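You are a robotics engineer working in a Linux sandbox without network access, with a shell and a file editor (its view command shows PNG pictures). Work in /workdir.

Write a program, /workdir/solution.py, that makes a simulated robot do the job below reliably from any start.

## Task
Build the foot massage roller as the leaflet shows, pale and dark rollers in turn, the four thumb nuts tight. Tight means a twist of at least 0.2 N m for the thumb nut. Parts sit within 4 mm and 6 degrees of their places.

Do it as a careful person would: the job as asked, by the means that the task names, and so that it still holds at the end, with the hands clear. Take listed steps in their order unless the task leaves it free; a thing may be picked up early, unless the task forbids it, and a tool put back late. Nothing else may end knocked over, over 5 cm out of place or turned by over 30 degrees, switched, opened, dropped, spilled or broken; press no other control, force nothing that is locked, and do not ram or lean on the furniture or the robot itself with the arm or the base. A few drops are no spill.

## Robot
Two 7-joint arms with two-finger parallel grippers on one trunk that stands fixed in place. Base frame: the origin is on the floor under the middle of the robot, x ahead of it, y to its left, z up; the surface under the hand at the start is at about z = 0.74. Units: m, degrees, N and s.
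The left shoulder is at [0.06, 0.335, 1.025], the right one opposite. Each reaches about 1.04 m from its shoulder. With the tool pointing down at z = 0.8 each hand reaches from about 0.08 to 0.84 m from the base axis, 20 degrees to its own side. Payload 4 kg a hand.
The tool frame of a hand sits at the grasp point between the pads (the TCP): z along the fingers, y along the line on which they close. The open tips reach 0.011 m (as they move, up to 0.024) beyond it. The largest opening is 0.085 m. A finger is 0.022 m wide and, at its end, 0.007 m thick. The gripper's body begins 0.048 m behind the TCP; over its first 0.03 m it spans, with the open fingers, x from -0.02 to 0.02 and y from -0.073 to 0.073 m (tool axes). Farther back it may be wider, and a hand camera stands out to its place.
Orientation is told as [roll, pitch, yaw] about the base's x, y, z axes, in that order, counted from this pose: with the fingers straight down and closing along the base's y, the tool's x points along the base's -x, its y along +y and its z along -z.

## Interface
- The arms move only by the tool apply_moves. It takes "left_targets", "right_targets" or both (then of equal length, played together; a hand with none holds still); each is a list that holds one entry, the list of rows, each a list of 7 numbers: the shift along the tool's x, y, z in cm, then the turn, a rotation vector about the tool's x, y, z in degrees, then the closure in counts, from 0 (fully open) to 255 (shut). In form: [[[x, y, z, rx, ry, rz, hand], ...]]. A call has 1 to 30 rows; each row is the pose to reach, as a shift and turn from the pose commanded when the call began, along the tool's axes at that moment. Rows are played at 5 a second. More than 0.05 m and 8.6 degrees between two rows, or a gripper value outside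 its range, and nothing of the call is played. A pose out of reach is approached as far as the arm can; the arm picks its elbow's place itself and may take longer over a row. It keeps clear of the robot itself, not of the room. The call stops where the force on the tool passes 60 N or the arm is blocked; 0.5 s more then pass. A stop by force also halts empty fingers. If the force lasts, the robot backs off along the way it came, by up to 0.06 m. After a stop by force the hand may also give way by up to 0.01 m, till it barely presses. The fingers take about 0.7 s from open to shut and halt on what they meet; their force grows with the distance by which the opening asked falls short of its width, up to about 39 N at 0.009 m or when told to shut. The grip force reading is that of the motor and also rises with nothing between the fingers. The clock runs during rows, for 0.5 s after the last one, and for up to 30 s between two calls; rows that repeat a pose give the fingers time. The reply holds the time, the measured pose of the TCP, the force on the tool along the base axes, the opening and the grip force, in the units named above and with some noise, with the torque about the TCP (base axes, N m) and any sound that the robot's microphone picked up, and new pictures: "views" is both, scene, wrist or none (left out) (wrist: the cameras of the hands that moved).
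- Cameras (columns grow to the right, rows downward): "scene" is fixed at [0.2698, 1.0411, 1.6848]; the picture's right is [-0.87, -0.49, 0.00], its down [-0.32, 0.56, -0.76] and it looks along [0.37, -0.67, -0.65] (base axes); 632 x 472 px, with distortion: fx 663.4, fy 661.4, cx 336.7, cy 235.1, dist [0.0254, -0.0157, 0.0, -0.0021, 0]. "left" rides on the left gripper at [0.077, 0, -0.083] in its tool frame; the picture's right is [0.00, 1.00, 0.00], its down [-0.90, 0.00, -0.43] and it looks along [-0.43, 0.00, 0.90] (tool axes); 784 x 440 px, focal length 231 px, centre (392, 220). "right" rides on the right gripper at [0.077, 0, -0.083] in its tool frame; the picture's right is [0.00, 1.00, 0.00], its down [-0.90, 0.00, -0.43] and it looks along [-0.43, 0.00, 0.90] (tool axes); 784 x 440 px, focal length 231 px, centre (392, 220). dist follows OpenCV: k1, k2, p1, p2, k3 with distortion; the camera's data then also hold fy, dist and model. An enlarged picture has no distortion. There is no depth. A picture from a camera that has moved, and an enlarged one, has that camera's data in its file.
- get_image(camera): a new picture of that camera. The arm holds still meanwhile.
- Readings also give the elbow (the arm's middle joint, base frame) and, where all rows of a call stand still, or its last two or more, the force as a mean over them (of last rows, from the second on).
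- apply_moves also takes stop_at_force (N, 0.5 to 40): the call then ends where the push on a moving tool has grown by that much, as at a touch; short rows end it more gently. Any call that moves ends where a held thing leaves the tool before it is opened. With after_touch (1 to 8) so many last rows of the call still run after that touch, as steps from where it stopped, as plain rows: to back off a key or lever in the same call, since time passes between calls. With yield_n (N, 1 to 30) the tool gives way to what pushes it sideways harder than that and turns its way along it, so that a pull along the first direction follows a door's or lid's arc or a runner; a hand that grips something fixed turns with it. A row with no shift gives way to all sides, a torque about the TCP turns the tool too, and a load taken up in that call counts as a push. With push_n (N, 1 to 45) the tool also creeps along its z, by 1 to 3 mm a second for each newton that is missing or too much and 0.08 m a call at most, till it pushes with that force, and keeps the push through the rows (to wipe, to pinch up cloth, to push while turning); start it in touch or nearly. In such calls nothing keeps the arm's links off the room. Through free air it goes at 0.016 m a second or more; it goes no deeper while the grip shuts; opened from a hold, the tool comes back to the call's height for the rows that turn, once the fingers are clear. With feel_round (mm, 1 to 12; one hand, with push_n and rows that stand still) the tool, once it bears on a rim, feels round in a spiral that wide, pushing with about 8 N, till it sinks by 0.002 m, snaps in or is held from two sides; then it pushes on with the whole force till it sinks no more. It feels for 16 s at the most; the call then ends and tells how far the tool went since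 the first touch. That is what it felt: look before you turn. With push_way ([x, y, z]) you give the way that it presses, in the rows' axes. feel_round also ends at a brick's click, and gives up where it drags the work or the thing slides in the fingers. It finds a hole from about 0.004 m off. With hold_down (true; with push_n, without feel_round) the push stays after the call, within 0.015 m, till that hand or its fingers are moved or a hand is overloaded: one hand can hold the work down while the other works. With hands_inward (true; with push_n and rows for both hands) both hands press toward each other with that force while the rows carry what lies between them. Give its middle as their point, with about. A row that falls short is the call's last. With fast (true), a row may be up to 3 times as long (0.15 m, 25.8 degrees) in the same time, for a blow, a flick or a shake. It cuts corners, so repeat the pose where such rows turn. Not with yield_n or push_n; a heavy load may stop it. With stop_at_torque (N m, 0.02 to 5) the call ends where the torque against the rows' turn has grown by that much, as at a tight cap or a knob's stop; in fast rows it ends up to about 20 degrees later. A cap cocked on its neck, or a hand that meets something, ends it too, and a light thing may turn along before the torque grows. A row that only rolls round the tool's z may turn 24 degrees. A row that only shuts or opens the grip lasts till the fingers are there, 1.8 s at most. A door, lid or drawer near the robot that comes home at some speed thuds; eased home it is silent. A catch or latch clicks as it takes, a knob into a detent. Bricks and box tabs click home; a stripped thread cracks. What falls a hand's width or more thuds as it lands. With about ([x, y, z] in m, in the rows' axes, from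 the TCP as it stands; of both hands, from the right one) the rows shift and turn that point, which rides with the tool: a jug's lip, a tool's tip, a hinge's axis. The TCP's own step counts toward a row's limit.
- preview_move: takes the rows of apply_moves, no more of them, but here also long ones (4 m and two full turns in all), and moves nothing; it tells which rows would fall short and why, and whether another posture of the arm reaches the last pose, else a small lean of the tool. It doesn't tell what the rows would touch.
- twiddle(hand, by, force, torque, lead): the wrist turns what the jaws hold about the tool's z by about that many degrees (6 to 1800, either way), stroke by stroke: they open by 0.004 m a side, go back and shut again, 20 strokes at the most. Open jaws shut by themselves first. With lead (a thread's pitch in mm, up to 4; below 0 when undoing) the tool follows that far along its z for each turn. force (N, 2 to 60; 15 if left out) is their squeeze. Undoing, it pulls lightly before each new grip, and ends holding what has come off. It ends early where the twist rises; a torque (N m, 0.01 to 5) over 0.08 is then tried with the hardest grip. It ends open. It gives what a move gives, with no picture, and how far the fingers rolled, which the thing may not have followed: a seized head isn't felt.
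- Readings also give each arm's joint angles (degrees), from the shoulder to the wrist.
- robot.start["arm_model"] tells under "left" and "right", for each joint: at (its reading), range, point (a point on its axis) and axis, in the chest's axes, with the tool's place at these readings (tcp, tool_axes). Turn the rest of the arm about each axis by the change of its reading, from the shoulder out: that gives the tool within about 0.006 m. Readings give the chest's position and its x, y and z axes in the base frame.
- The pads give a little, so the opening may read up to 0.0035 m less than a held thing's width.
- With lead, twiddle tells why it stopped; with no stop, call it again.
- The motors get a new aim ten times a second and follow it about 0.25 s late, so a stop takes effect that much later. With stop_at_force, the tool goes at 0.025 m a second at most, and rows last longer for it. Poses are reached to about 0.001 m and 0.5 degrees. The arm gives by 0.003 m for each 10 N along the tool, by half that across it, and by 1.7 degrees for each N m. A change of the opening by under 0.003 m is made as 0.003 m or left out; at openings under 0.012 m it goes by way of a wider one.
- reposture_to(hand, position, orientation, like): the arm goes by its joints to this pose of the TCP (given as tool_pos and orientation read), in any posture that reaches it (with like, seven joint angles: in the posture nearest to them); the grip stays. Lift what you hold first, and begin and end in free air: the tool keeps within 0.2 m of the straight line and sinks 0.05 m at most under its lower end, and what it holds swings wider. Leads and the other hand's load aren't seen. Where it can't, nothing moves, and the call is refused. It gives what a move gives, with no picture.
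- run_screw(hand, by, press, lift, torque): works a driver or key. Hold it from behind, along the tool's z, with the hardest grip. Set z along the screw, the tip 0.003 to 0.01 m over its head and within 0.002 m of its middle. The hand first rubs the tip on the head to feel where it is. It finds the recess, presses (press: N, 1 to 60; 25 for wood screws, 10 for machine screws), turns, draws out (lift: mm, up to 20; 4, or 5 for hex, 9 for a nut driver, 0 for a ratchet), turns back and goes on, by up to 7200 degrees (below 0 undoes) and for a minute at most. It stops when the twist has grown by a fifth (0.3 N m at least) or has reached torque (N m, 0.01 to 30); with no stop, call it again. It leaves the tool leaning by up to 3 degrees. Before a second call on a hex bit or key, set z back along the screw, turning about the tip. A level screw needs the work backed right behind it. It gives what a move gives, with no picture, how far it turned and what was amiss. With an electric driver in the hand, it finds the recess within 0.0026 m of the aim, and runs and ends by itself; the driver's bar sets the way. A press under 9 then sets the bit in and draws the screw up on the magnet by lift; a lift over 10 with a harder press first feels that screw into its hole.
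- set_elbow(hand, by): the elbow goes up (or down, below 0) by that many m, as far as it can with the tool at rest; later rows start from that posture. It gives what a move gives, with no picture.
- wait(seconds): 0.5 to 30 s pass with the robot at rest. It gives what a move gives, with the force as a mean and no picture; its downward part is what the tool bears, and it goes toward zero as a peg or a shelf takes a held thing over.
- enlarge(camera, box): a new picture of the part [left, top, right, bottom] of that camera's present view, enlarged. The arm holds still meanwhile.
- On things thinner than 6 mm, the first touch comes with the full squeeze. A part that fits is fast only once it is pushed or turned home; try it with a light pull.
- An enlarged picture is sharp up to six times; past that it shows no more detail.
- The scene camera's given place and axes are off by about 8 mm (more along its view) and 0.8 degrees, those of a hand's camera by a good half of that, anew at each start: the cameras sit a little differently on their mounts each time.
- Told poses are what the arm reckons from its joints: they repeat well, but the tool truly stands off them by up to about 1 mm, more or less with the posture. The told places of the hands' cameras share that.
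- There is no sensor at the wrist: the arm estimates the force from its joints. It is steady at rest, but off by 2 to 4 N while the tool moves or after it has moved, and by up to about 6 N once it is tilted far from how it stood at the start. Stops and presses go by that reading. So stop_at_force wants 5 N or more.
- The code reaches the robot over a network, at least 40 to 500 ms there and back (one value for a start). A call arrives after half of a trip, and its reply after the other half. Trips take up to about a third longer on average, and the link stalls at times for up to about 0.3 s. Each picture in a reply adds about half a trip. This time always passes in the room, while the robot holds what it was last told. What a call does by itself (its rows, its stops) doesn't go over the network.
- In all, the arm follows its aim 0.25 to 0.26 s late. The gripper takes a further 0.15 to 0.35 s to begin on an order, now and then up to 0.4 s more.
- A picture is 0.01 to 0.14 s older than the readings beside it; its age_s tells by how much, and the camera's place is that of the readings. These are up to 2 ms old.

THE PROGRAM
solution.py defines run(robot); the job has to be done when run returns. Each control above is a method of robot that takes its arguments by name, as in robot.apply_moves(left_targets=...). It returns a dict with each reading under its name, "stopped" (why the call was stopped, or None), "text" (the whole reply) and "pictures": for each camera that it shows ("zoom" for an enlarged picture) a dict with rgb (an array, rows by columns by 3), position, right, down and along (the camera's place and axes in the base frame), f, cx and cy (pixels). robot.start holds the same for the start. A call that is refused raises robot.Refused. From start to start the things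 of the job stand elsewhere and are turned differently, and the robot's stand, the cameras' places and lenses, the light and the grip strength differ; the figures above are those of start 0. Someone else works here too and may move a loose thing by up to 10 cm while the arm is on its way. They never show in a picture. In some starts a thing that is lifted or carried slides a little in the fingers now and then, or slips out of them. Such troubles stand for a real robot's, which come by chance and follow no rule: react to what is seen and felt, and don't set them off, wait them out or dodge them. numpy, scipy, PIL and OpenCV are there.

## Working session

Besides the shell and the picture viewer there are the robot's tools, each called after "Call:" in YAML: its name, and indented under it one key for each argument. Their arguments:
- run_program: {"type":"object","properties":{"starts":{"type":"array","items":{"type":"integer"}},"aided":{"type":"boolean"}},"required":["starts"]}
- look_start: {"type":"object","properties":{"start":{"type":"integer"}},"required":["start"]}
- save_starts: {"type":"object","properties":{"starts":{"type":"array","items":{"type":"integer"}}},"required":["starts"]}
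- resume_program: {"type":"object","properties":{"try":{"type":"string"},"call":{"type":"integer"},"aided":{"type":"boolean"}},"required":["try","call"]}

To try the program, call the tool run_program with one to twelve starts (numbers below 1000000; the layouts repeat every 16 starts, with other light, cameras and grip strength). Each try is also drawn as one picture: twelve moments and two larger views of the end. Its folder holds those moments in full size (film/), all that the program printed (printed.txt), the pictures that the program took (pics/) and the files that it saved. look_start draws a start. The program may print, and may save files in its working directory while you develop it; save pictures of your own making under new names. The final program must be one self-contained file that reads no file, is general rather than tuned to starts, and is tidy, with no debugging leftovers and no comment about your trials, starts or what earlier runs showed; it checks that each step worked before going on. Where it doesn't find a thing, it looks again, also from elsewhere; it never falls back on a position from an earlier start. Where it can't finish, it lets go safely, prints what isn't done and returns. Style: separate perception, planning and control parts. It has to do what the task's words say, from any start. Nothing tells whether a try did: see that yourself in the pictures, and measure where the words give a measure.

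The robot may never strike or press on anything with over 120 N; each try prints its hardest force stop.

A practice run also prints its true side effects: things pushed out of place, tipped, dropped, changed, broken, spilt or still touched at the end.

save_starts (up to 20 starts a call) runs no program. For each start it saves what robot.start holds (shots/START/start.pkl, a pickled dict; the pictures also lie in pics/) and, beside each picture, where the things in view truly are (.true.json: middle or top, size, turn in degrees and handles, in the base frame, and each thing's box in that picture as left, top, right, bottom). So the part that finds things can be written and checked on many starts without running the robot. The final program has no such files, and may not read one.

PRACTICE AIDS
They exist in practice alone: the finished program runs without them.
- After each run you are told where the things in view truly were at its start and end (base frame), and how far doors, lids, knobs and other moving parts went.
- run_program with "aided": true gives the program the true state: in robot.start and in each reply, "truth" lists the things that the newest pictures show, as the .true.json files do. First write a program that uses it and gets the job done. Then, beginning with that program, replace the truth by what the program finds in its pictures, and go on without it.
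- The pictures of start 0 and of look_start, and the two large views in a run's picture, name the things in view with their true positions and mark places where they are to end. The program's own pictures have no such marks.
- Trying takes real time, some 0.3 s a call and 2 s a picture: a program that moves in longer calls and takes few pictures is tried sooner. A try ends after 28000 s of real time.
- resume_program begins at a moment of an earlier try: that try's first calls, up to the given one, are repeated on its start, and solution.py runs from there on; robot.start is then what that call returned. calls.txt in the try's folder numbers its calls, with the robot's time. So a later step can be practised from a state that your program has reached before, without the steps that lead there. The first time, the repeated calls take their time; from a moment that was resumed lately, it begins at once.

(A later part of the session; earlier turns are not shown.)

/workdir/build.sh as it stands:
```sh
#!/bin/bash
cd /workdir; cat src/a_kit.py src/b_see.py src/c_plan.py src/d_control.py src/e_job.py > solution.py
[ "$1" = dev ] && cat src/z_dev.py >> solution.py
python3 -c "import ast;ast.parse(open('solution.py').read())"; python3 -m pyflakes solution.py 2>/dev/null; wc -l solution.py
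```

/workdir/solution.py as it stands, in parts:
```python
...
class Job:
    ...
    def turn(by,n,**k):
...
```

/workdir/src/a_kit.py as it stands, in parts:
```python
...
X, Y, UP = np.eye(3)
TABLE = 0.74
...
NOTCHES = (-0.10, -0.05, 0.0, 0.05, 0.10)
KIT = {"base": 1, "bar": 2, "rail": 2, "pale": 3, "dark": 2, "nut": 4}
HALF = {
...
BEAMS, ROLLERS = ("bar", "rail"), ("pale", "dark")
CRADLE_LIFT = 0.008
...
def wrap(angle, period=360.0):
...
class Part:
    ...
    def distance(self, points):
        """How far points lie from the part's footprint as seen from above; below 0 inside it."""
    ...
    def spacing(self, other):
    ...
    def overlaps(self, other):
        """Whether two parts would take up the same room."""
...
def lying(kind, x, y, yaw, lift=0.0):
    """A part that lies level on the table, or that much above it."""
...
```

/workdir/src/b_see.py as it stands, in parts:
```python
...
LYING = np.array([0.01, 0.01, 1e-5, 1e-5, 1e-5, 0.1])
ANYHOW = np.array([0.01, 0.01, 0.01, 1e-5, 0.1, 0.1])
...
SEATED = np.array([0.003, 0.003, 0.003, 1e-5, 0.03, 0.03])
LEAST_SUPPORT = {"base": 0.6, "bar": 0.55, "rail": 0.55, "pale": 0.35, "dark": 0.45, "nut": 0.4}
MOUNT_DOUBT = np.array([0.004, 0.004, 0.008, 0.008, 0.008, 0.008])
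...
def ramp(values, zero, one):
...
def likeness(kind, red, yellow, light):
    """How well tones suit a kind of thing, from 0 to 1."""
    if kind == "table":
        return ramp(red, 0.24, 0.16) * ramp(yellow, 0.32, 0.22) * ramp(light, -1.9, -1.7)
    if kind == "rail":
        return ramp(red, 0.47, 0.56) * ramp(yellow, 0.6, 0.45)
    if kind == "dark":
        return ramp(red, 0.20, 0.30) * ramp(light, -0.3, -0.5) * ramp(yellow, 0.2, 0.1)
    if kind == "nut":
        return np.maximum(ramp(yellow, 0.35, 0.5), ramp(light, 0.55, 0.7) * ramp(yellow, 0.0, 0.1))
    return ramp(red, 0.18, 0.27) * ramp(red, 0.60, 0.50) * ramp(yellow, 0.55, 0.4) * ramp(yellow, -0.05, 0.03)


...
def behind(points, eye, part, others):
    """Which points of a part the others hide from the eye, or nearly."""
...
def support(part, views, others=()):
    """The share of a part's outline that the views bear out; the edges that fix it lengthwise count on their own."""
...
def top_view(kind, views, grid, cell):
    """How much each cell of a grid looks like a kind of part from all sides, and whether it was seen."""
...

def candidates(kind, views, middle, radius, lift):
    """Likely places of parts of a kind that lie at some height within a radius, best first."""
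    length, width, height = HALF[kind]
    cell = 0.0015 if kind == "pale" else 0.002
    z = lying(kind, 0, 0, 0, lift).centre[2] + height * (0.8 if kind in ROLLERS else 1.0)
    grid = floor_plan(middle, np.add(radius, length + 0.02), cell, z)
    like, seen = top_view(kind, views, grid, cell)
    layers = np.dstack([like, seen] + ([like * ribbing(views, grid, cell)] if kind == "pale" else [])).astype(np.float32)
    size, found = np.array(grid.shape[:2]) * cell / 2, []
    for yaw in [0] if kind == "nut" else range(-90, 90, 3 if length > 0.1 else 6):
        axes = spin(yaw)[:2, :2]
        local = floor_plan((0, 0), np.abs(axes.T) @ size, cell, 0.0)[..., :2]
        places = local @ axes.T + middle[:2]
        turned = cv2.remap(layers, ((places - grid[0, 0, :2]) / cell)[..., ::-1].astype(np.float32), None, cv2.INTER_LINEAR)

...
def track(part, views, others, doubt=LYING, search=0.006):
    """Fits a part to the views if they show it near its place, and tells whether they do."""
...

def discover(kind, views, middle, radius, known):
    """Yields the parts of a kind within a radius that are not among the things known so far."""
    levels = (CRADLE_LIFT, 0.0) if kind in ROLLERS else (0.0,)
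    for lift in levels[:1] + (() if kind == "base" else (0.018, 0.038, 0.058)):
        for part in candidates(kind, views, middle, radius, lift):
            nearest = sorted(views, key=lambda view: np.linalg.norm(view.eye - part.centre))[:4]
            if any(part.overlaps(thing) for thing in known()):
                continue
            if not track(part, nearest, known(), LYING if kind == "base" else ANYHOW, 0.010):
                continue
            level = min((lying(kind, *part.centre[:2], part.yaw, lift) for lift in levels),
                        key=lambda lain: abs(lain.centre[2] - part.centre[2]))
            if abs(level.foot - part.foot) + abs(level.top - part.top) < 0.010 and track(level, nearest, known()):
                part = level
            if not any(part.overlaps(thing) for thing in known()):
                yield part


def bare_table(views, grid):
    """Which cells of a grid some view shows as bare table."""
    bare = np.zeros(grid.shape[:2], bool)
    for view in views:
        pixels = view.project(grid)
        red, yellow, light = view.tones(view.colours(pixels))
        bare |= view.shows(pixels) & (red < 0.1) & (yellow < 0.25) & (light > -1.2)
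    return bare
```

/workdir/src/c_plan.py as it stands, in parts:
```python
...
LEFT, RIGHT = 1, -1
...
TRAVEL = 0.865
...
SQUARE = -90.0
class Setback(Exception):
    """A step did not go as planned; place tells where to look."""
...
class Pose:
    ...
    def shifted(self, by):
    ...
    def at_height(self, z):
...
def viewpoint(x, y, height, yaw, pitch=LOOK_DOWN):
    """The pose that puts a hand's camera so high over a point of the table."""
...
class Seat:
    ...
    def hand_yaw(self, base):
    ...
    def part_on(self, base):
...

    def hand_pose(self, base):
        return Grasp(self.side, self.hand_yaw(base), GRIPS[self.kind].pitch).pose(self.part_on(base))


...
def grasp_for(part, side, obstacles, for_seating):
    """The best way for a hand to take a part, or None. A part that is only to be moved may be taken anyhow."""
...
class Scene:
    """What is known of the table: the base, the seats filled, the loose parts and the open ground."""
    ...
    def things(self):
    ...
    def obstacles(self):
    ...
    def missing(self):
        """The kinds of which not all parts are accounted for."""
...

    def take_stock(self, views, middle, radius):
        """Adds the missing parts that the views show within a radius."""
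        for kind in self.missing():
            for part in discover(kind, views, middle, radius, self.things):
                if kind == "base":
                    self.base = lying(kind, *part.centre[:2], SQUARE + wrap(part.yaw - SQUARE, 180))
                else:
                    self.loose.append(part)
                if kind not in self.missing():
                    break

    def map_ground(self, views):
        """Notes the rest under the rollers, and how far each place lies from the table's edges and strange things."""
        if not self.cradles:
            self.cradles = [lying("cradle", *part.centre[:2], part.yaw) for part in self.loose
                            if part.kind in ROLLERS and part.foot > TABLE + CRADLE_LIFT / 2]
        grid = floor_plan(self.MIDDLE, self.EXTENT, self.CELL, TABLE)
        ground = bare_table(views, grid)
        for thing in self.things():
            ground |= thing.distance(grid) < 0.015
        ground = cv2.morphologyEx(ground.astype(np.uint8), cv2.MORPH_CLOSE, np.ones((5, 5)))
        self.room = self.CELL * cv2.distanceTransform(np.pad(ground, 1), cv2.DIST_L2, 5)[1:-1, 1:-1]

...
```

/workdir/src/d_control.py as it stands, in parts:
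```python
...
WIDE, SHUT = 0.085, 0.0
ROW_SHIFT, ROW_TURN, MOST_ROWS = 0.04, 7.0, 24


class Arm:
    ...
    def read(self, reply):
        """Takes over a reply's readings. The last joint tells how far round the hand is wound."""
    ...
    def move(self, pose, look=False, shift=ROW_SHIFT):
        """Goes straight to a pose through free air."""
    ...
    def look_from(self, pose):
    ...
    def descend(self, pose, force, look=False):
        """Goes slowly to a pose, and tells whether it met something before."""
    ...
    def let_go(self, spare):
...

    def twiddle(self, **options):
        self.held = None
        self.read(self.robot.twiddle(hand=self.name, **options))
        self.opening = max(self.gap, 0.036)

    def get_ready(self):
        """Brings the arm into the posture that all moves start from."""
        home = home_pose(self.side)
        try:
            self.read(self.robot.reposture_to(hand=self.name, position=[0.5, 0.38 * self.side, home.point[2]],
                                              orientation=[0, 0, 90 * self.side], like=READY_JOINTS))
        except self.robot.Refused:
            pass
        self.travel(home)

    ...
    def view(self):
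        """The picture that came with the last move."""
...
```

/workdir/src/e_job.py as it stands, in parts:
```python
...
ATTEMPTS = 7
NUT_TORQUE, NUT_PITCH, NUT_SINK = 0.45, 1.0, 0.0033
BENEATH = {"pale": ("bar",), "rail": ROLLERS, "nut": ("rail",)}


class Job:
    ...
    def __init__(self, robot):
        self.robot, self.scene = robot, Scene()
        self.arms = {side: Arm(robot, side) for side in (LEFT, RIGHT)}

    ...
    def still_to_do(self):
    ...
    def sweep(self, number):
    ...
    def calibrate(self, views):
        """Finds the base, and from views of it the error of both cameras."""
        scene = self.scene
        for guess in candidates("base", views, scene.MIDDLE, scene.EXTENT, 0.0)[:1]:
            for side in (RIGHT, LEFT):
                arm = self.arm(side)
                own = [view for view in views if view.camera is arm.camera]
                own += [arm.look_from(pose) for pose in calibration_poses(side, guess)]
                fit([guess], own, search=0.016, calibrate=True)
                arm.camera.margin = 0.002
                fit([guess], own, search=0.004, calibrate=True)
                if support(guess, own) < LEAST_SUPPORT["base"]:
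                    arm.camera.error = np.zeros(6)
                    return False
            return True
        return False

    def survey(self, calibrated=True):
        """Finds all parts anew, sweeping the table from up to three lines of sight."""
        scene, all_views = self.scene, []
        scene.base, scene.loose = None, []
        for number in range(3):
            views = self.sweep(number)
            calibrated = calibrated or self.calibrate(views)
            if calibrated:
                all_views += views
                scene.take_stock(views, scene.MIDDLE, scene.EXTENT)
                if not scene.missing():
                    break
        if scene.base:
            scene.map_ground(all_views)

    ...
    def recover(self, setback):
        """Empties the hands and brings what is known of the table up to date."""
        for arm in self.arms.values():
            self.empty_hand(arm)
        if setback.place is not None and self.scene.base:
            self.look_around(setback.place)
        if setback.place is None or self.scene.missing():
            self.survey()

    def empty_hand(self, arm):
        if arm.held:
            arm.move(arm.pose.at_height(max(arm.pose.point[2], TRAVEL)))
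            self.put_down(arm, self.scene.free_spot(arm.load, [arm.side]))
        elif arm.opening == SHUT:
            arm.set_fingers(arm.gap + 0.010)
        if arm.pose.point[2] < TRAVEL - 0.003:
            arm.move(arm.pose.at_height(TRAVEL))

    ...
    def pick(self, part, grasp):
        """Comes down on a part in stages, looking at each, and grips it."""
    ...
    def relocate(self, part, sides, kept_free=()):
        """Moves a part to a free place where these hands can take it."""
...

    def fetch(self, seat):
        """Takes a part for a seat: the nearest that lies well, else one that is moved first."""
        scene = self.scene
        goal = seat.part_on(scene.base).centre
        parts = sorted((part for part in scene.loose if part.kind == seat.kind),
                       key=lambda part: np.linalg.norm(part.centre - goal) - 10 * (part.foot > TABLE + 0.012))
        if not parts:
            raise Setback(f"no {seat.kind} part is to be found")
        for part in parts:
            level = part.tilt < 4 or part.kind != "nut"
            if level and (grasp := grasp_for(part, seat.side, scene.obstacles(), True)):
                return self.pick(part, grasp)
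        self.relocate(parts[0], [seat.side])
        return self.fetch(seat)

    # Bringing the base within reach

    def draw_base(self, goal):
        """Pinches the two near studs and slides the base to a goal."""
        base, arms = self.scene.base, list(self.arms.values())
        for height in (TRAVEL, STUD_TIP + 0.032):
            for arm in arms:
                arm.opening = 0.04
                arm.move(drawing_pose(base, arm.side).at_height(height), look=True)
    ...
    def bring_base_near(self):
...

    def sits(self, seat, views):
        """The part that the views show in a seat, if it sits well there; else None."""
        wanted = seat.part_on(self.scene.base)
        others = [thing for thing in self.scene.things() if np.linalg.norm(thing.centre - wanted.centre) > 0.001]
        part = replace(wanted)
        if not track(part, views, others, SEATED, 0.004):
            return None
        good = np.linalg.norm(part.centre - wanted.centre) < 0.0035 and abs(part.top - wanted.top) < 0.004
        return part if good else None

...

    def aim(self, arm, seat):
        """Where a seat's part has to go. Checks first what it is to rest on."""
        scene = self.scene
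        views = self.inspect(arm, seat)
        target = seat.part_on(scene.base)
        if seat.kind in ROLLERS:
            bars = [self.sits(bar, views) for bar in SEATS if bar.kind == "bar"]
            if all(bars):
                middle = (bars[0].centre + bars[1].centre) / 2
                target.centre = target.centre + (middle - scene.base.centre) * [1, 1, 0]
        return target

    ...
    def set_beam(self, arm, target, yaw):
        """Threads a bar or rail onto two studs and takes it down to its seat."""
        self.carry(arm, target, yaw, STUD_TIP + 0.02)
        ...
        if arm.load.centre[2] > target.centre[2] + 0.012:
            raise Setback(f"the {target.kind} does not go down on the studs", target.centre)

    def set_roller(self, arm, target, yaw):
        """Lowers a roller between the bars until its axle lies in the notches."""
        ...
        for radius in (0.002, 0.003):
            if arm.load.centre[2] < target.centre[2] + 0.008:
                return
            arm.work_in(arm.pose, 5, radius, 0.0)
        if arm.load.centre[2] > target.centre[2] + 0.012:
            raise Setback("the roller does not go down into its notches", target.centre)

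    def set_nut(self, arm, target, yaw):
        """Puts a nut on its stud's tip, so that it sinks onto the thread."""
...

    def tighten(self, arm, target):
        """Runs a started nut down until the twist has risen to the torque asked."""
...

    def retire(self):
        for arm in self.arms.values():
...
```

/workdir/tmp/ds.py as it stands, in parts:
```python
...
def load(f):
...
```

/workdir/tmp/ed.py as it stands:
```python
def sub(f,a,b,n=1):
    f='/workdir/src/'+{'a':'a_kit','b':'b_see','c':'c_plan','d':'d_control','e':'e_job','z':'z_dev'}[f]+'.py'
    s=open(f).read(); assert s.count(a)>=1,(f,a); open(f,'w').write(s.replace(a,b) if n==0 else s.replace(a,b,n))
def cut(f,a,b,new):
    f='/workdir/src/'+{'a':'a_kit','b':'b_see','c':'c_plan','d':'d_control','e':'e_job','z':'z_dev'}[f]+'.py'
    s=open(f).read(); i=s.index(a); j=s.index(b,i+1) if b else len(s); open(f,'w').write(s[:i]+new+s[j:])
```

```bash
cd /workdir && cat tmp/ds.py tmp/t4.py replay.py tmp/rp.py tmp/show.py | cut -c1-260
```

```text
import pickle,numpy as np,glob,cv2,sys,time
sys.path.insert(0,'/workdir')
exec(open('/workdir/src/a_kit.py').read()+open('/workdir/src/b_see.py').read())
np.set_printoptions(precision=2,suppress=True,linewidth=170)
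NAME={'roller base':'base','notched bar':'bar','top rail':'rail','ribbed roller':'pale','studded roller':'dark','thumb nut':'nut'}
def as_part(t):
    k=NAME[t['name']]; return lying(k,*t['centre'][:2],t['yaw']+(90 if k in ROLLERS else 0),CRADLE_LIFT if k in ROLLERS else 0)
def load(f):
    D=pickle.load(open(f,'rb')); cams={'left':Camera(),'right':Camera()}; V={'left':[],'right':[]}; T={}
    for d in D:
        v=View(cams[d['side']],d['cam'],d['p']+d['R']@[0.077,0,-0.083],[b@d['R'].T+d['p'] for b in gripper_blocks(d['gap'])]); v.tag=d['tag']; V[d['side']].append(v)
        for t in d['truth']:
            if t['name'] in NAME and abs(t['centre'][1])<.65 and t['centre'][0]<1: T.setdefault(tuple(t['centre']),t)
    for s in V: cams[s].table=table_colour(V[s][:4])
    return V,[as_part(t) for t in T.values()]
FILES=sorted(glob.glob('/workdir/runs/009*/data.pkl'))
def draw(v,parts,others=(),k=2):
    im=cv2.resize(np.clip(v.rgb,0,255).astype(np.uint8),None,fx=k,fy=k,interpolation=cv2.INTER_CUBIC)
    m=cv2.resize(v.unhidden.astype(np.uint8),None,fx=k,fy=k,interpolation=cv2.INTER_NEAREST)
    im[cv2.morphologyEx(m,cv2.MORPH_GRADIENT,np.ones((2,2)))>0]=(0,200,255)
    for p in parts:
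        P,N,S=outline(p,v,others)
        if len(P)<4: continue
        _,o,w,_,_=edge_terms(p,v,others,0)
        for u,a,b in zip(v.project(P),o,w): cv2.circle(im,tuple(((u+.5)*k-.5).round().astype(int)),1,(0,255,0) if abs(a)<1.2 and b>.1 else (255,0,0),-1)
    return im[...,::-1]
def kept():
    out=[]
    for n,a,b,vs,oth,d,s,T in pickle.load(open('/workdir/tmp/keep.pkl','rb')):
        V=[]
        for x in vs:
            v=View.__new__(View); v.__dict__.update(x); c=Camera(); c.__dict__.update(x['camera']); v.camera=c; V.append(v)
        out.append((n,Part(**a),Part(**b),V,[Part(**o) for o in oth],d,s,T))
    return out
def tracks(run,want=lambda k:True):
    keep,pics=pickle.load(open(run+'/tracks.pkl','rb')); R=[r for r in pickle.load(open(run+'/rec.pkl','rb')) if not isinstance(r[2],str)]
    from types import SimpleNamespace as NS
    for k in keep:
        k=NS(**k); k.was=Part(**k.was); k.now=Part(**k.now); k.others=[Part(**o) for o in k.others]; k.kind=k.was.kind; k.run=run[-12:]
        if not want(k): continue
        V=[]
        for i in k.views:
            p=pics[i]; c=Camera(); c.__dict__.update(p['camera']); pic=dict(R[p['n']][2]['pictures'][p['side']]); pic['rgb']=cv2.imdecode(pic['rgb'],1); V.append(View(c,pic,p['told_eye'],p['gripper']))
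        k.views=V; T=[t for t in k.truth if NAME.get(t['name'])==k.kind]; k.true=min(T,key=lambda t:np.linalg.norm(t['centre']-k.was.centre)) if T else None
        yield k
exec(open('/workdir/tmp/ds.py').read())
cal=pickle.load(open('tmp/cal.pkl','rb'))
for f in FILES:
    V,T=load(f); views=V['left'][:4]+V['right'][:4]; print(f[14:27],end=' ')
    for s in V:
        cam=V[s][0].camera; cam.error=cal[f,s][0].copy(); cam.margin=.002
        for v in V[s]: v.correct()
    known=[]
    for k,n in KIT.items():
        C=candidates(k,views,np.array([.72,.05]),np.array([.22,.55]),CRADLE_LIFT if k in ROLLERS else 0)
        print(k,end=' ')
        for p in C:
            if any(p.overlaps(o) for o in known): continue
            vs=sorted(views,key=lambda v:np.linalg.norm(v.eye-p.centre))[:3]
            ok=track(p,vs,known,search=.008)
            q=min((q for q in T if q.kind==k),key=lambda q:np.linalg.norm(q.centre-p.centre)); d=np.linalg.norm(q.centre-p.centre)*1000
            print(f'{"" if ok else "X"}{d:.0f}/{support(p,vs,known):.2f}',end=' ')
            if ok: known.append(p)
    print(len(known))
"""python3 replay.py runs/NNN [stop_call] : replays recorded replies through solution.py"""
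import sys,pickle,cv2,numpy as np
class Done(BaseException): pass
def unpack(r):
    r=dict(r); r['pictures']={k:{**p,'rgb':cv2.imdecode(p['rgb'],1)} for k,p in r['pictures'].items()}; return r
class Fake:
    replay=True
    class Refused(Exception): pass
    def __init__(s,d,stop=10**9): s.R=pickle.load(open(d+'/rec.pkl','rb')); s.start=unpack(s.R[0][2]); s.i=0; s.stop=stop
    def __getattr__(s,n):
        def f(**k):
            s.i+=1
            if s.i>=len(s.R) or s.i>s.stop or s.R[s.i][0]!=n: raise Done(s.i)
            if isinstance(s.R[s.i][2],str): raise s.Refused(s.R[s.i][2])
            return unpack(s.R[s.i][2])
        return f
"""usage: rp.py run calls... : replays, drawing each track() made at those call numbers"""
import sys; sys.path.insert(0,'/workdir')
from replay import *
G={'__name__':'sol'}; exec(open('/workdir/'+sys.argv[1]+'/solution.py').read() if '--new' not in sys.argv else open('/workdir/solution.py').read(),G); globals().update(G)
src=open('/workdir/tmp/ds.py').read(); exec(src[src.index('def draw'):])
calls=[int(a) for a in sys.argv[2:] if a.isdigit()]; ims=[]; keep=[]; t0=G['track']
def tr(part,views,others,doubt=G['LYING'],search=.006):
    was=replace(part); ok=t0(part,views,others,doubt,search)
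    if NOW['n'] in calls:
        q=replace(part); oth=[o for o in others if o is not part]
        if not ok: fit([q],views,oth,doubt,search)
        keep.append((NOW['n'],was,q,views,oth,doubt,search,NOW['truth'])); print(LOG[-1])
        for v in views: ims.append(draw(v,[q],oth,1))
    return ok
G['track']=tr
G['run'](Fake(sys.argv[1],max(calls)))
if len(ims)%2: ims.append(ims[0]*0)
cv2.imwrite('/workdir/tmp/o.png',np.vstack([np.hstack(ims[i:i+2]) for i in range(0,len(ims),2)]))
def flat(x): return x
pickle.dump([(n,vars(a),vars(b),[{**vars(v),'camera':vars(v.camera)} for v in vs],[vars(o) for o in oth],d,s,T) for n,a,b,vs,oth,d,s,T in keep],open('/workdir/tmp/keep.pkl','wb'))
"""show.py run:call[:kind] ... : draws stored tracks (refitted with the present code); --crop for a zoom on the part"""
from ds import *
ims=[]
for a in sys.argv[1:]:
    if a[0]=='-': continue
    run,n,*kind=a.split(':'); run=glob.glob(f'/workdir/runs/*{run}')[-1]
    for k in tracks(run,lambda k:k.n==int(n) and (not kind or k.kind==kind[0])):
        q=replace(k.was); fit([q],k.views,k.others,k.doubt,k.search); print(a,k.who,k.kind,f'sup {support(q,k.views,k.others):.2f}',k.kind!='base' and looks_right(q,k.views,k.others),(q.centre-k.true['centre'])*1000,q.tilt)
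        for v in k.views:
            if '--crop' in sys.argv:
                u=np.clip(v.project(q.centre).astype(int),[65,65],[719,375])*2; ims.append(draw(v,[q],k.others,2)[u[1]-130:u[1]+130,u[0]-130:u[0]+130])
                if k.kind=='nut': print('   tones',np.median(v.tones(v.colours(v.project(q.to_world(ring(UP)[0]*.007+.007*UP))[None])[0]),1),v.colours(v.project(q.to_world(ring(UP,4)[0]*.007+.007*UP))[None])[0].round().tolist(),v.camera.table.round())
            else: ims.append(draw(v,[q],k.others,1))
per=1600//ims[0].shape[1]
while len(ims)%per and len(ims)>per: ims.append(ims[0]*0)
cv2.imwrite('/workdir/tmp/a.png',np.vstack([np.hstack(ims[i:i+per]) for i in range(0,len(ims),per)]))
```

```bash
cd /workdir/tmp && cp -r ../src ../src_bak_ctx4 && cat > e1.py <<'EOF'
from ed import *
# perception
sub('b','ramp(light, 0.55, 0.7) * ramp(yellow, 0.0, 0.1))','ramp(light, 0.55, 0.7))')
sub('b','LEAST_SUPPORT = {"base": 0.6,','LEAST_SUPPORT = {"base": 0.42,')
sub('b','''    if kind == "rail":
        return ramp(red, 0.47''','''    if kind == "assembly":
        return 1 - likeness("table", red, yellow, light)
    if kind == "rail":
        return ramp(red, 0.47''')
sub('b','''def candidates(kind, views, middle, radius, lift):
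    """Likely places of parts of a kind that lie at some height within a radius, best first."""''','''def candidates(kind, views, middle, radius, lift=0.0, look=None):
    """Likely places of parts of a kind that lie at some height within a radius, best first."""''')
sub('b','like, seen = top_view(kind, views, grid, cell)','like, seen = top_view(look or kind, views, grid, cell)')
cut('b','def discover(','def bare_table','''def nearest(views, part):
    return sorted(views, key=lambda view: np.linalg.norm(view.eye - part.centre))[:4]


def is_new(part, things, eye):
    """Whether a part is none of the known things, nor the double of one along the line of sight."""
    return not any(part.overlaps(thing) or (thing.kind == part.kind and behind(thing.centre[None], eye, thing, [part])[0])
                   for thing in things)


def discover(kind, views, middle, radius, known):
    """Yields the loose parts of a kind within a radius that are not among the things known so far."""
    levels = (CRADLE_LIFT, 0.0) if kind in ROLLERS else (0.0,)
    for lift in (levels[0], 0.018, 0.038, 0.058):
        for part in candidates(kind, views, middle, radius, lift):
            close = nearest(views, part)
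            if not is_new(part, known(), close[0].eye) or not track(part, close, known(), ANYHOW, 0.010):
                continue
            level = min((lying(kind, *part.centre[:2], part.yaw, lift) for lift in levels),
                        key=lambda lain: abs(lain.centre[2] - part.centre[2]))
            if abs(level.foot - part.foot) + abs(level.top - part.top) < 0.010 and track(level, close, known()):
                part = level
            borne = part.foot < TABLE + 0.013 or any(thing.kind != "nut" and thing.spacing(part) < 0 for thing in known())
            if borne and is_new(part, known(), close[0].eye):
                yield part


''')
sub('a','KIT = {"base": 1, "bar": 2,','KIT = {"bar": 2,')
# planning
sub('c','''    def hand_pose(self, base):''','''    def has_seated(self, part, base):
        """Whether a part lies all the way down in this seat."""
        wanted = self.part_on(base)
        return (part.kind == self.kind and np.linalg.norm(part.centre - wanted.centre) < 0.0035
                and abs(part.top - wanted.top) < 0.004 and (self.kind == "nut" or abs(wrap(part.yaw - wanted.yaw, 180)) < 4))

    def has_taken(self, part, base):
        """Whether a part is seated here, or is a nut that is on this stud at any height."""
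        return self.has_seated(part, base) or (
            part.kind == self.kind == "nut" and self.part_on(base).distance(part.centre) < -0.005)

    def hand_pose(self, base):''')
cut('c','    def take_stock(','    def map_ground','''    def part_in(self, seat):
        return next((part for part in self.loose if seat.has_taken(part, self.base)), None)

    def find_base(self, views, middle, radius):
        """Follows the base, with all that is built on it, to where the views show it."""
        if self.base and track(self.base, nearest(views, self.base), self.things(), search=0.010):
            return
        yaw = self.base.yaw if self.base else SQUARE
        for guess in candidates("base", views, middle, radius, look="assembly" if self.filled else None):
            base = lying("base", *guess.centre[:2], yaw + wrap(guess.yaw - yaw, 180))
            if track(base, nearest(views, base), [seat.part_on(base) for seat in self.filled], search=0.010):
                self.base = base
                return

    def review(self, views, parts):
        """Forgets those of the parts that the views do not show any more, and refines the places of the others."""
        for part in parts:
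            doubt = LYING if part.top < TABLE + 0.037 and part.tilt < 1 else ANYHOW
            if not track(part, nearest(views, part), self.things(), doubt):
                self.loose.remove(part)

    def take_stock(self, views, middle, radius):
        """Adds the missing parts that the views show within a radius."""
        for kind in self.missing():
            for part in discover(kind, views, middle, radius, self.things):
                self.loose.append(part)
                if kind not in self.missing():
                    break

''')
# control
cut('d','    def twiddle(','    def get_ready','''    def twist(self, by, torque, pitch):
        """Turns a nut on by strokes, and tells whether it came to hold against them."""
        self.held = None
        self.read(self.robot.twiddle(hand=self.name, by=by, force=15, torque=torque, lead=pitch))
        self.opening = max(self.gap, 0.036)
        if self.gap < 0.03:
            raise Setback("the fingers have lost the nut", self.pose.point)
        if self.stopped:
            return "torque" in self.stopped or "too hard" in self.stopped
        return abs(self.reply["fingers rolled"]) < SHORT_STROKE * self.reply["strokes"]

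''')
sub('d','MOST_ROWS = 0.04, 7.0, 24\n','MOST_ROWS = 0.04, 7.0, 24\nSHORT_STROKE = 70.0\n')
# job
sub('e','BENEATH = {"pale": ("bar",), "rail": ROLLERS, "nut": ("rail",)}\n','')
sub('e','candidates("base", views, scene.MIDDLE, scene.EXTENT, 0.0)[:1]','candidates("base", views, scene.MIDDLE, scene.EXTENT)[:1]')
sub('e','if support(guess, own) < LEAST_SUPPORT["base"]:','if support(guess, own) < 0.6:')
cut('e','    def survey(','    def empty_hand','''    def survey(self):
        """Looks for all parts, sweeping the table from up to three lines of sight."""
        scene, all_views = self.scene, []
        for number in range(3):
            views = self.sweep(number)
            self.calibrated = self.calibrated or self.calibrate(views)
            if not self.calibrated:
                continue
            scene.find_base(views, scene.MIDDLE, scene.EXTENT)
            scene.review(views, [] if all_views else list(scene.loose))
            scene.take_stock(views, scene.MIDDLE, scene.EXTENT)
            all_views += views
            if scene.base and not scene.missing():
                break
        if not scene.base:
            raise Setback("the base is not to be found")
        scene.map_ground(all_views)

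    def look_around(self, place):
        """Checks the parts near a place, and looks for the missing ones there."""
        scene, radius = self.scene, np.array([0.2, 0.2])
        arm = self.arm(LEFT if place[1] > 0 else RIGHT)
        arm.opening = WIDE
        views = [arm.look_from(viewpoint(np.clip(place[0] + dx, 0.56, 0.78), place[1] + dy * arm.side, 0.29, 180 * arm.side))
                 for dx, dy in ((0.0, -0.09), (-0.07, 0.0), (0.03, 0.0), (0.0, 0.09))]
        if scene.base.distance(place) < 0.08:
            scene.find_base(views, scene.base.centre[:2], radius)
        scene.review(views, [part for part in scene.loose if part.distance(place) < 0.12])
        scene.take_stock(views, place[:2], radius)

    def recover(self, setback):
        """Empties the hands and brings what is known of the table up to date."""
        for arm in self.arms.values():
            self.empty_hand(arm)
        if setback.place is not None and self.scene.base:
            self.look_around(setback.place)
        if setback.place is None or not self.scene.base or self.scene.missing():
            self.survey()

''')
sub('e','self.robot, self.scene = robot, Scene()','self.robot, self.scene, self.calibrated = robot, Scene(), False')
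cut('e','    def fetch(','    # Bringing the base','''    def fetch(self, seat):
        """Takes a part for a seat: the nearest that lies well, else one that is moved first."""
        scene = self.scene
        goal = seat.part_on(scene.base).centre
        for _ in range(3):
            parts = sorted((part for part in scene.loose if part.kind == seat.kind),
                           key=lambda part: np.linalg.norm(part.centre - goal) - 10 * (part.foot > TABLE + 0.012))
            if not parts:
                break
            for part in parts:
                level = part.tilt < 4 or part.kind != "nut"
                if level and (grasp := grasp_for(part, seat.side, scene.obstacles(), True)):
                    return self.pick(part, grasp)
            self.relocate(parts[0], [seat.side])
        raise Setback(f"no {seat.kind} part is at hand")

''')
cut('e','    def sits(','    def aim(','''    def seated(self, seat, views):
        """The part that the views show in a seat, if it sits well there; else None."""
        part = seat.part_on(self.scene.base)
        others = [thing for thing in self.scene.things() if thing.kind != part.kind or not thing.overlaps(part)]
        return part if track(part, views, others, SEATED, 0.004) and seat.has_seated(part, self.scene.base) else None

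    def inspect(self, arm, seat):
        """Views over a seat with the empty hand, from which the base's place is refined."""
        base, outward = self.scene.base, np.sign([seat.x, seat.y, 1.0])
        if seat.kind in BEAMS:
            shifts = [[-0.12, 0.02 * outward[1], 0.0], [-0.08, -0.09 * outward[1], 0.0], [0.0, 0.02 * outward[1], -0.01]]
        elif seat.kind in ROLLERS:
            shifts = [[0.0, -0.11, 0.02], [0.0, 0.0, 0.0]]
        else:
            shifts = [[0.09 * outward[0], -0.03, 0.0], [0.0, 0.0, -0.01]]
        pose = seat.hand_pose(base).at_height(TRAVEL + 0.01)
        arm.opening = 0.06
        views = [arm.look_from(pose.shifted(base.axes @ shift)) for shift in shifts]
        if not track(base, views, self.scene.things() + [seat.part_on(base)]):
            raise Setback("the base is not where it was", base.centre)
        return views

''')
sub('e','bars = [self.sits(bar, views)','bars = [self.seated(bar, views)')
sub('e','"""Where a seat\'s part has to go. Checks first what it is to rest on."""','"""Where a seat\'s part has to go, as the arm that will set it sees it."""')
sub('e','''            raise Setback(f"the {target.kind} does not go down on the studs", target.centre)
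''','''            raise Setback(f"the {target.kind} does not go down on the studs", target.centre)
        arm.let_go(0.008)
''')
sub('e','''            if arm.load.centre[2] < target.centre[2] + 0.008:
                return
''','''            if arm.load.centre[2] < target.centre[2] + 0.008:
                break
''')
sub('e','''            raise Setback("the roller does not go down into its notches", target.centre)
''','''            raise Setback("the roller does not go down into its notches", target.centre)
        arm.let_go(0.010)
''')
cut('e','    def tighten(','    def retire(','''    def bring(self, arm, seat):
        """Fetches a part and sets it into a seat. A nut is left in the fingers."""
        target = self.aim(arm, seat)
        self.fetch(seat)
        set_part = self.set_beam if seat.kind in BEAMS else self.set_roller if seat.kind in ROLLERS else self.set_nut
        set_part(arm, target, seat.hand_yaw(self.scene.base))
        self.scene.loose.append(target)
        return target

    def tighten(self, arm, seat):
        """Runs a nut down its stud until it holds against the twist twice in turn."""
        if not arm.held:
            self.inspect(arm, seat)
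            arm.opening = 0.04
            arm.move(seat.hand_pose(self.scene.base).at_height(TRAVEL - 0.01))
            if arm.descend(seat.hand_pose(self.scene.base).shifted(0.004 * UP), 12):
                raise Setback("the fingers met something at the nut", arm.pose.point)
        height, held_before = seat.hand_pose(self.scene.base).point[2] + 0.002, False
        for _ in range(8):
            holds = arm.twist(180 if held_before else 1080, NUT_TORQUE, NUT_PITCH)
            if holds and held_before:
                return
            held_before = holds
            arm.move(replace(arm.pose.at_height(height), pitch=0.0))
        raise Setback(f"the {seat.name} does not come tight", arm.pose.point)

    def fill(self, seat):
        """Brings a part unless the seat has taken one already, twists a nut tight, and checks the outcome."""
        scene, arm = self.scene, self.arm(seat.side)
        part = scene.part_in(seat)
        seen_seated = part and seat.has_seated(part, scene.base)
        part = part or self.bring(arm, seat)
        if seat.kind == "nut":
            self.tighten(arm, seat)
        if not seen_seated and not self.seated(seat, self.inspect(arm, seat)):
            raise Setback(f"the {seat.name} does not sit in its place", part.centre)
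        scene.loose.remove(part)
        scene.filled.append(seat)

    def build(self):
        for arm in self.arms.values():
            arm.get_ready()
        self.survey()
        setback, failures = None, 0
        while self.still_to_do() and failures < ATTEMPTS:
            try:
                if setback:
                    self.recover(setback)
                self.bring_base_near()
                self.fill(self.still_to_do()[0])
                setback, failures = None, 0
            except Setback as trouble:
                setback, failures = trouble, failures + 1
                print(f"{self.still_to_do()[0].name}: {trouble}")

''')
sub('e','if setback.place is not None and self.scene.base:','if setback.place is not None:')
sub('e','if setback.place is None or not self.scene.base or self.scene.missing():','if setback.place is None or self.scene.missing():')
EOF
python3 e1.py && cd .. && ./build.sh dev && sed -i "s/for k,n in KIT.items():/for k,n in {'base':1,**KIT}.items():/" tmp/t4.py && python3 tmp/t4.py
```

```text
1484 solution.py
009_start101/ base 1/0.97 X604/0.00 X555/0.05 X340/0.00 X246/0.03 bar 1/0.96 1/0.97 rail 2/0.93 2/0.84 pale 2/0.90 1/0.84 1/0.81 dark 1/0.79 0/0.82 nut 1/0.96 1/1.00 0/0.95 0/1.00 14
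009_start102/ base 0/0.99 X352/0.00 X585/0.00 X238/0.08 bar 1/0.90 0/0.89 X352/0.03 X477/0.16 X170/0.03 rail 1/0.93 0/0.82 pale 2/0.82 1/0.75 2/0.79 dark 1/0.80 2/0.82 nut 1/0.99 1/1.00 1/0.99 0/0.97 X449/0.00 14
009_start103/ base 0/0.98 X553/0.00 X329/0.00 X245/0.02 bar 0/0.99 1/0.99 rail 1/0.94 0/0.96 pale 0/0.87 1/0.83 1/0.85 dark 2/0.71 1/0.78 nut 0/1.00 1/1.00 1/0.85 1/1.00 14
009_start107/ base 1/1.00 X611/0.00 X324/0.00 X560/0.01 X238/0.06 bar 0/0.98 0/0.96 X301/0.04 rail 0/0.89 0/0.98 pale 1/0.78 1/0.84 1/0.85 dark 1/0.76 1/0.80 nut 1/0.98 1/0.80 2/0.97 1/0.99 X414/0.00 14
009_start109/ base 1/0.99 X329/0.00 X560/0.02 X573/0.00 X235/0.05 bar 1/0.99 1/0.96 X719/0.07 rail 1/0.95 1/0.98 pale 1/0.92 1/0.95 1/0.86 dark 0/0.88 0/0.88 nut 1/1.00 1/1.00 1/1.00 1/0.95 X479/0.00 14
009_start110/ base 2/0.98 X332/0.00 X238/0.07 bar 2/0.96 1/0.91 X741/0.05 X222/0.00 X341/0.02 rail 2/0.86 2/0.97 pale 2/0.78 1/0.80 0/0.86 dark 1/0.76 1/0.79 nut 1/1.00 1/1.00 1/0.94 1/0.97 14
009_start111/ base 2/0.98 X342/0.05 X260/0.09 bar 2/0.98 2/0.98 X308/0.04 X500/0.00 rail 2/0.94 3/0.93 pale 1/0.74 1/0.88 1/0.78 dark 1/0.88 1/0.82 nut 2/1.00 1/0.98 1/0.99 0/0.71 X388/0.00 14
009_start96/d base 0/0.99 X554/0.00 X328/0.00 X281/0.22 bar 1/0.97 1/0.97 X762/0.05 X468/0.04 rail 2/0.98 2/0.87 pale 1/0.85 1/0.94 1/0.94 dark 2/0.81 1/0.85 nut 1/0.95 0/1.00 0/0.91 0/0.97 X429/0.00 14
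009_start97/d base 0/0.99 X541/0.00 X595/0.00 X327/0.01 X243/0.02 bar 0/1.00 0/0.98 rail 1/0.96 1/0.94 pale 0/0.87 0/0.82 1/0.79 dark 1/0.91 1/0.85 nut 0/1.00 1/1.00 0/1.00 1/0.94 X384/0.00 14
009_start98/d base 0/0.98 X545/0.00 X317/0.00 X246/0.06 X619/0.00 bar 1/0.99 1/0.98 X753/0.05 rail 0/0.98 1/0.98 pale 0/0.89 1/0.87 1/0.86 dark 2/0.86 1/0.92 nut 1/1.00 1/0.87 1/1.00 1/0.96 14
```

```bash
cd /workdir && ./build.sh dev && echo "ATTEMPTS=4" >> solution.py
```

```text
1484 solution.py
```

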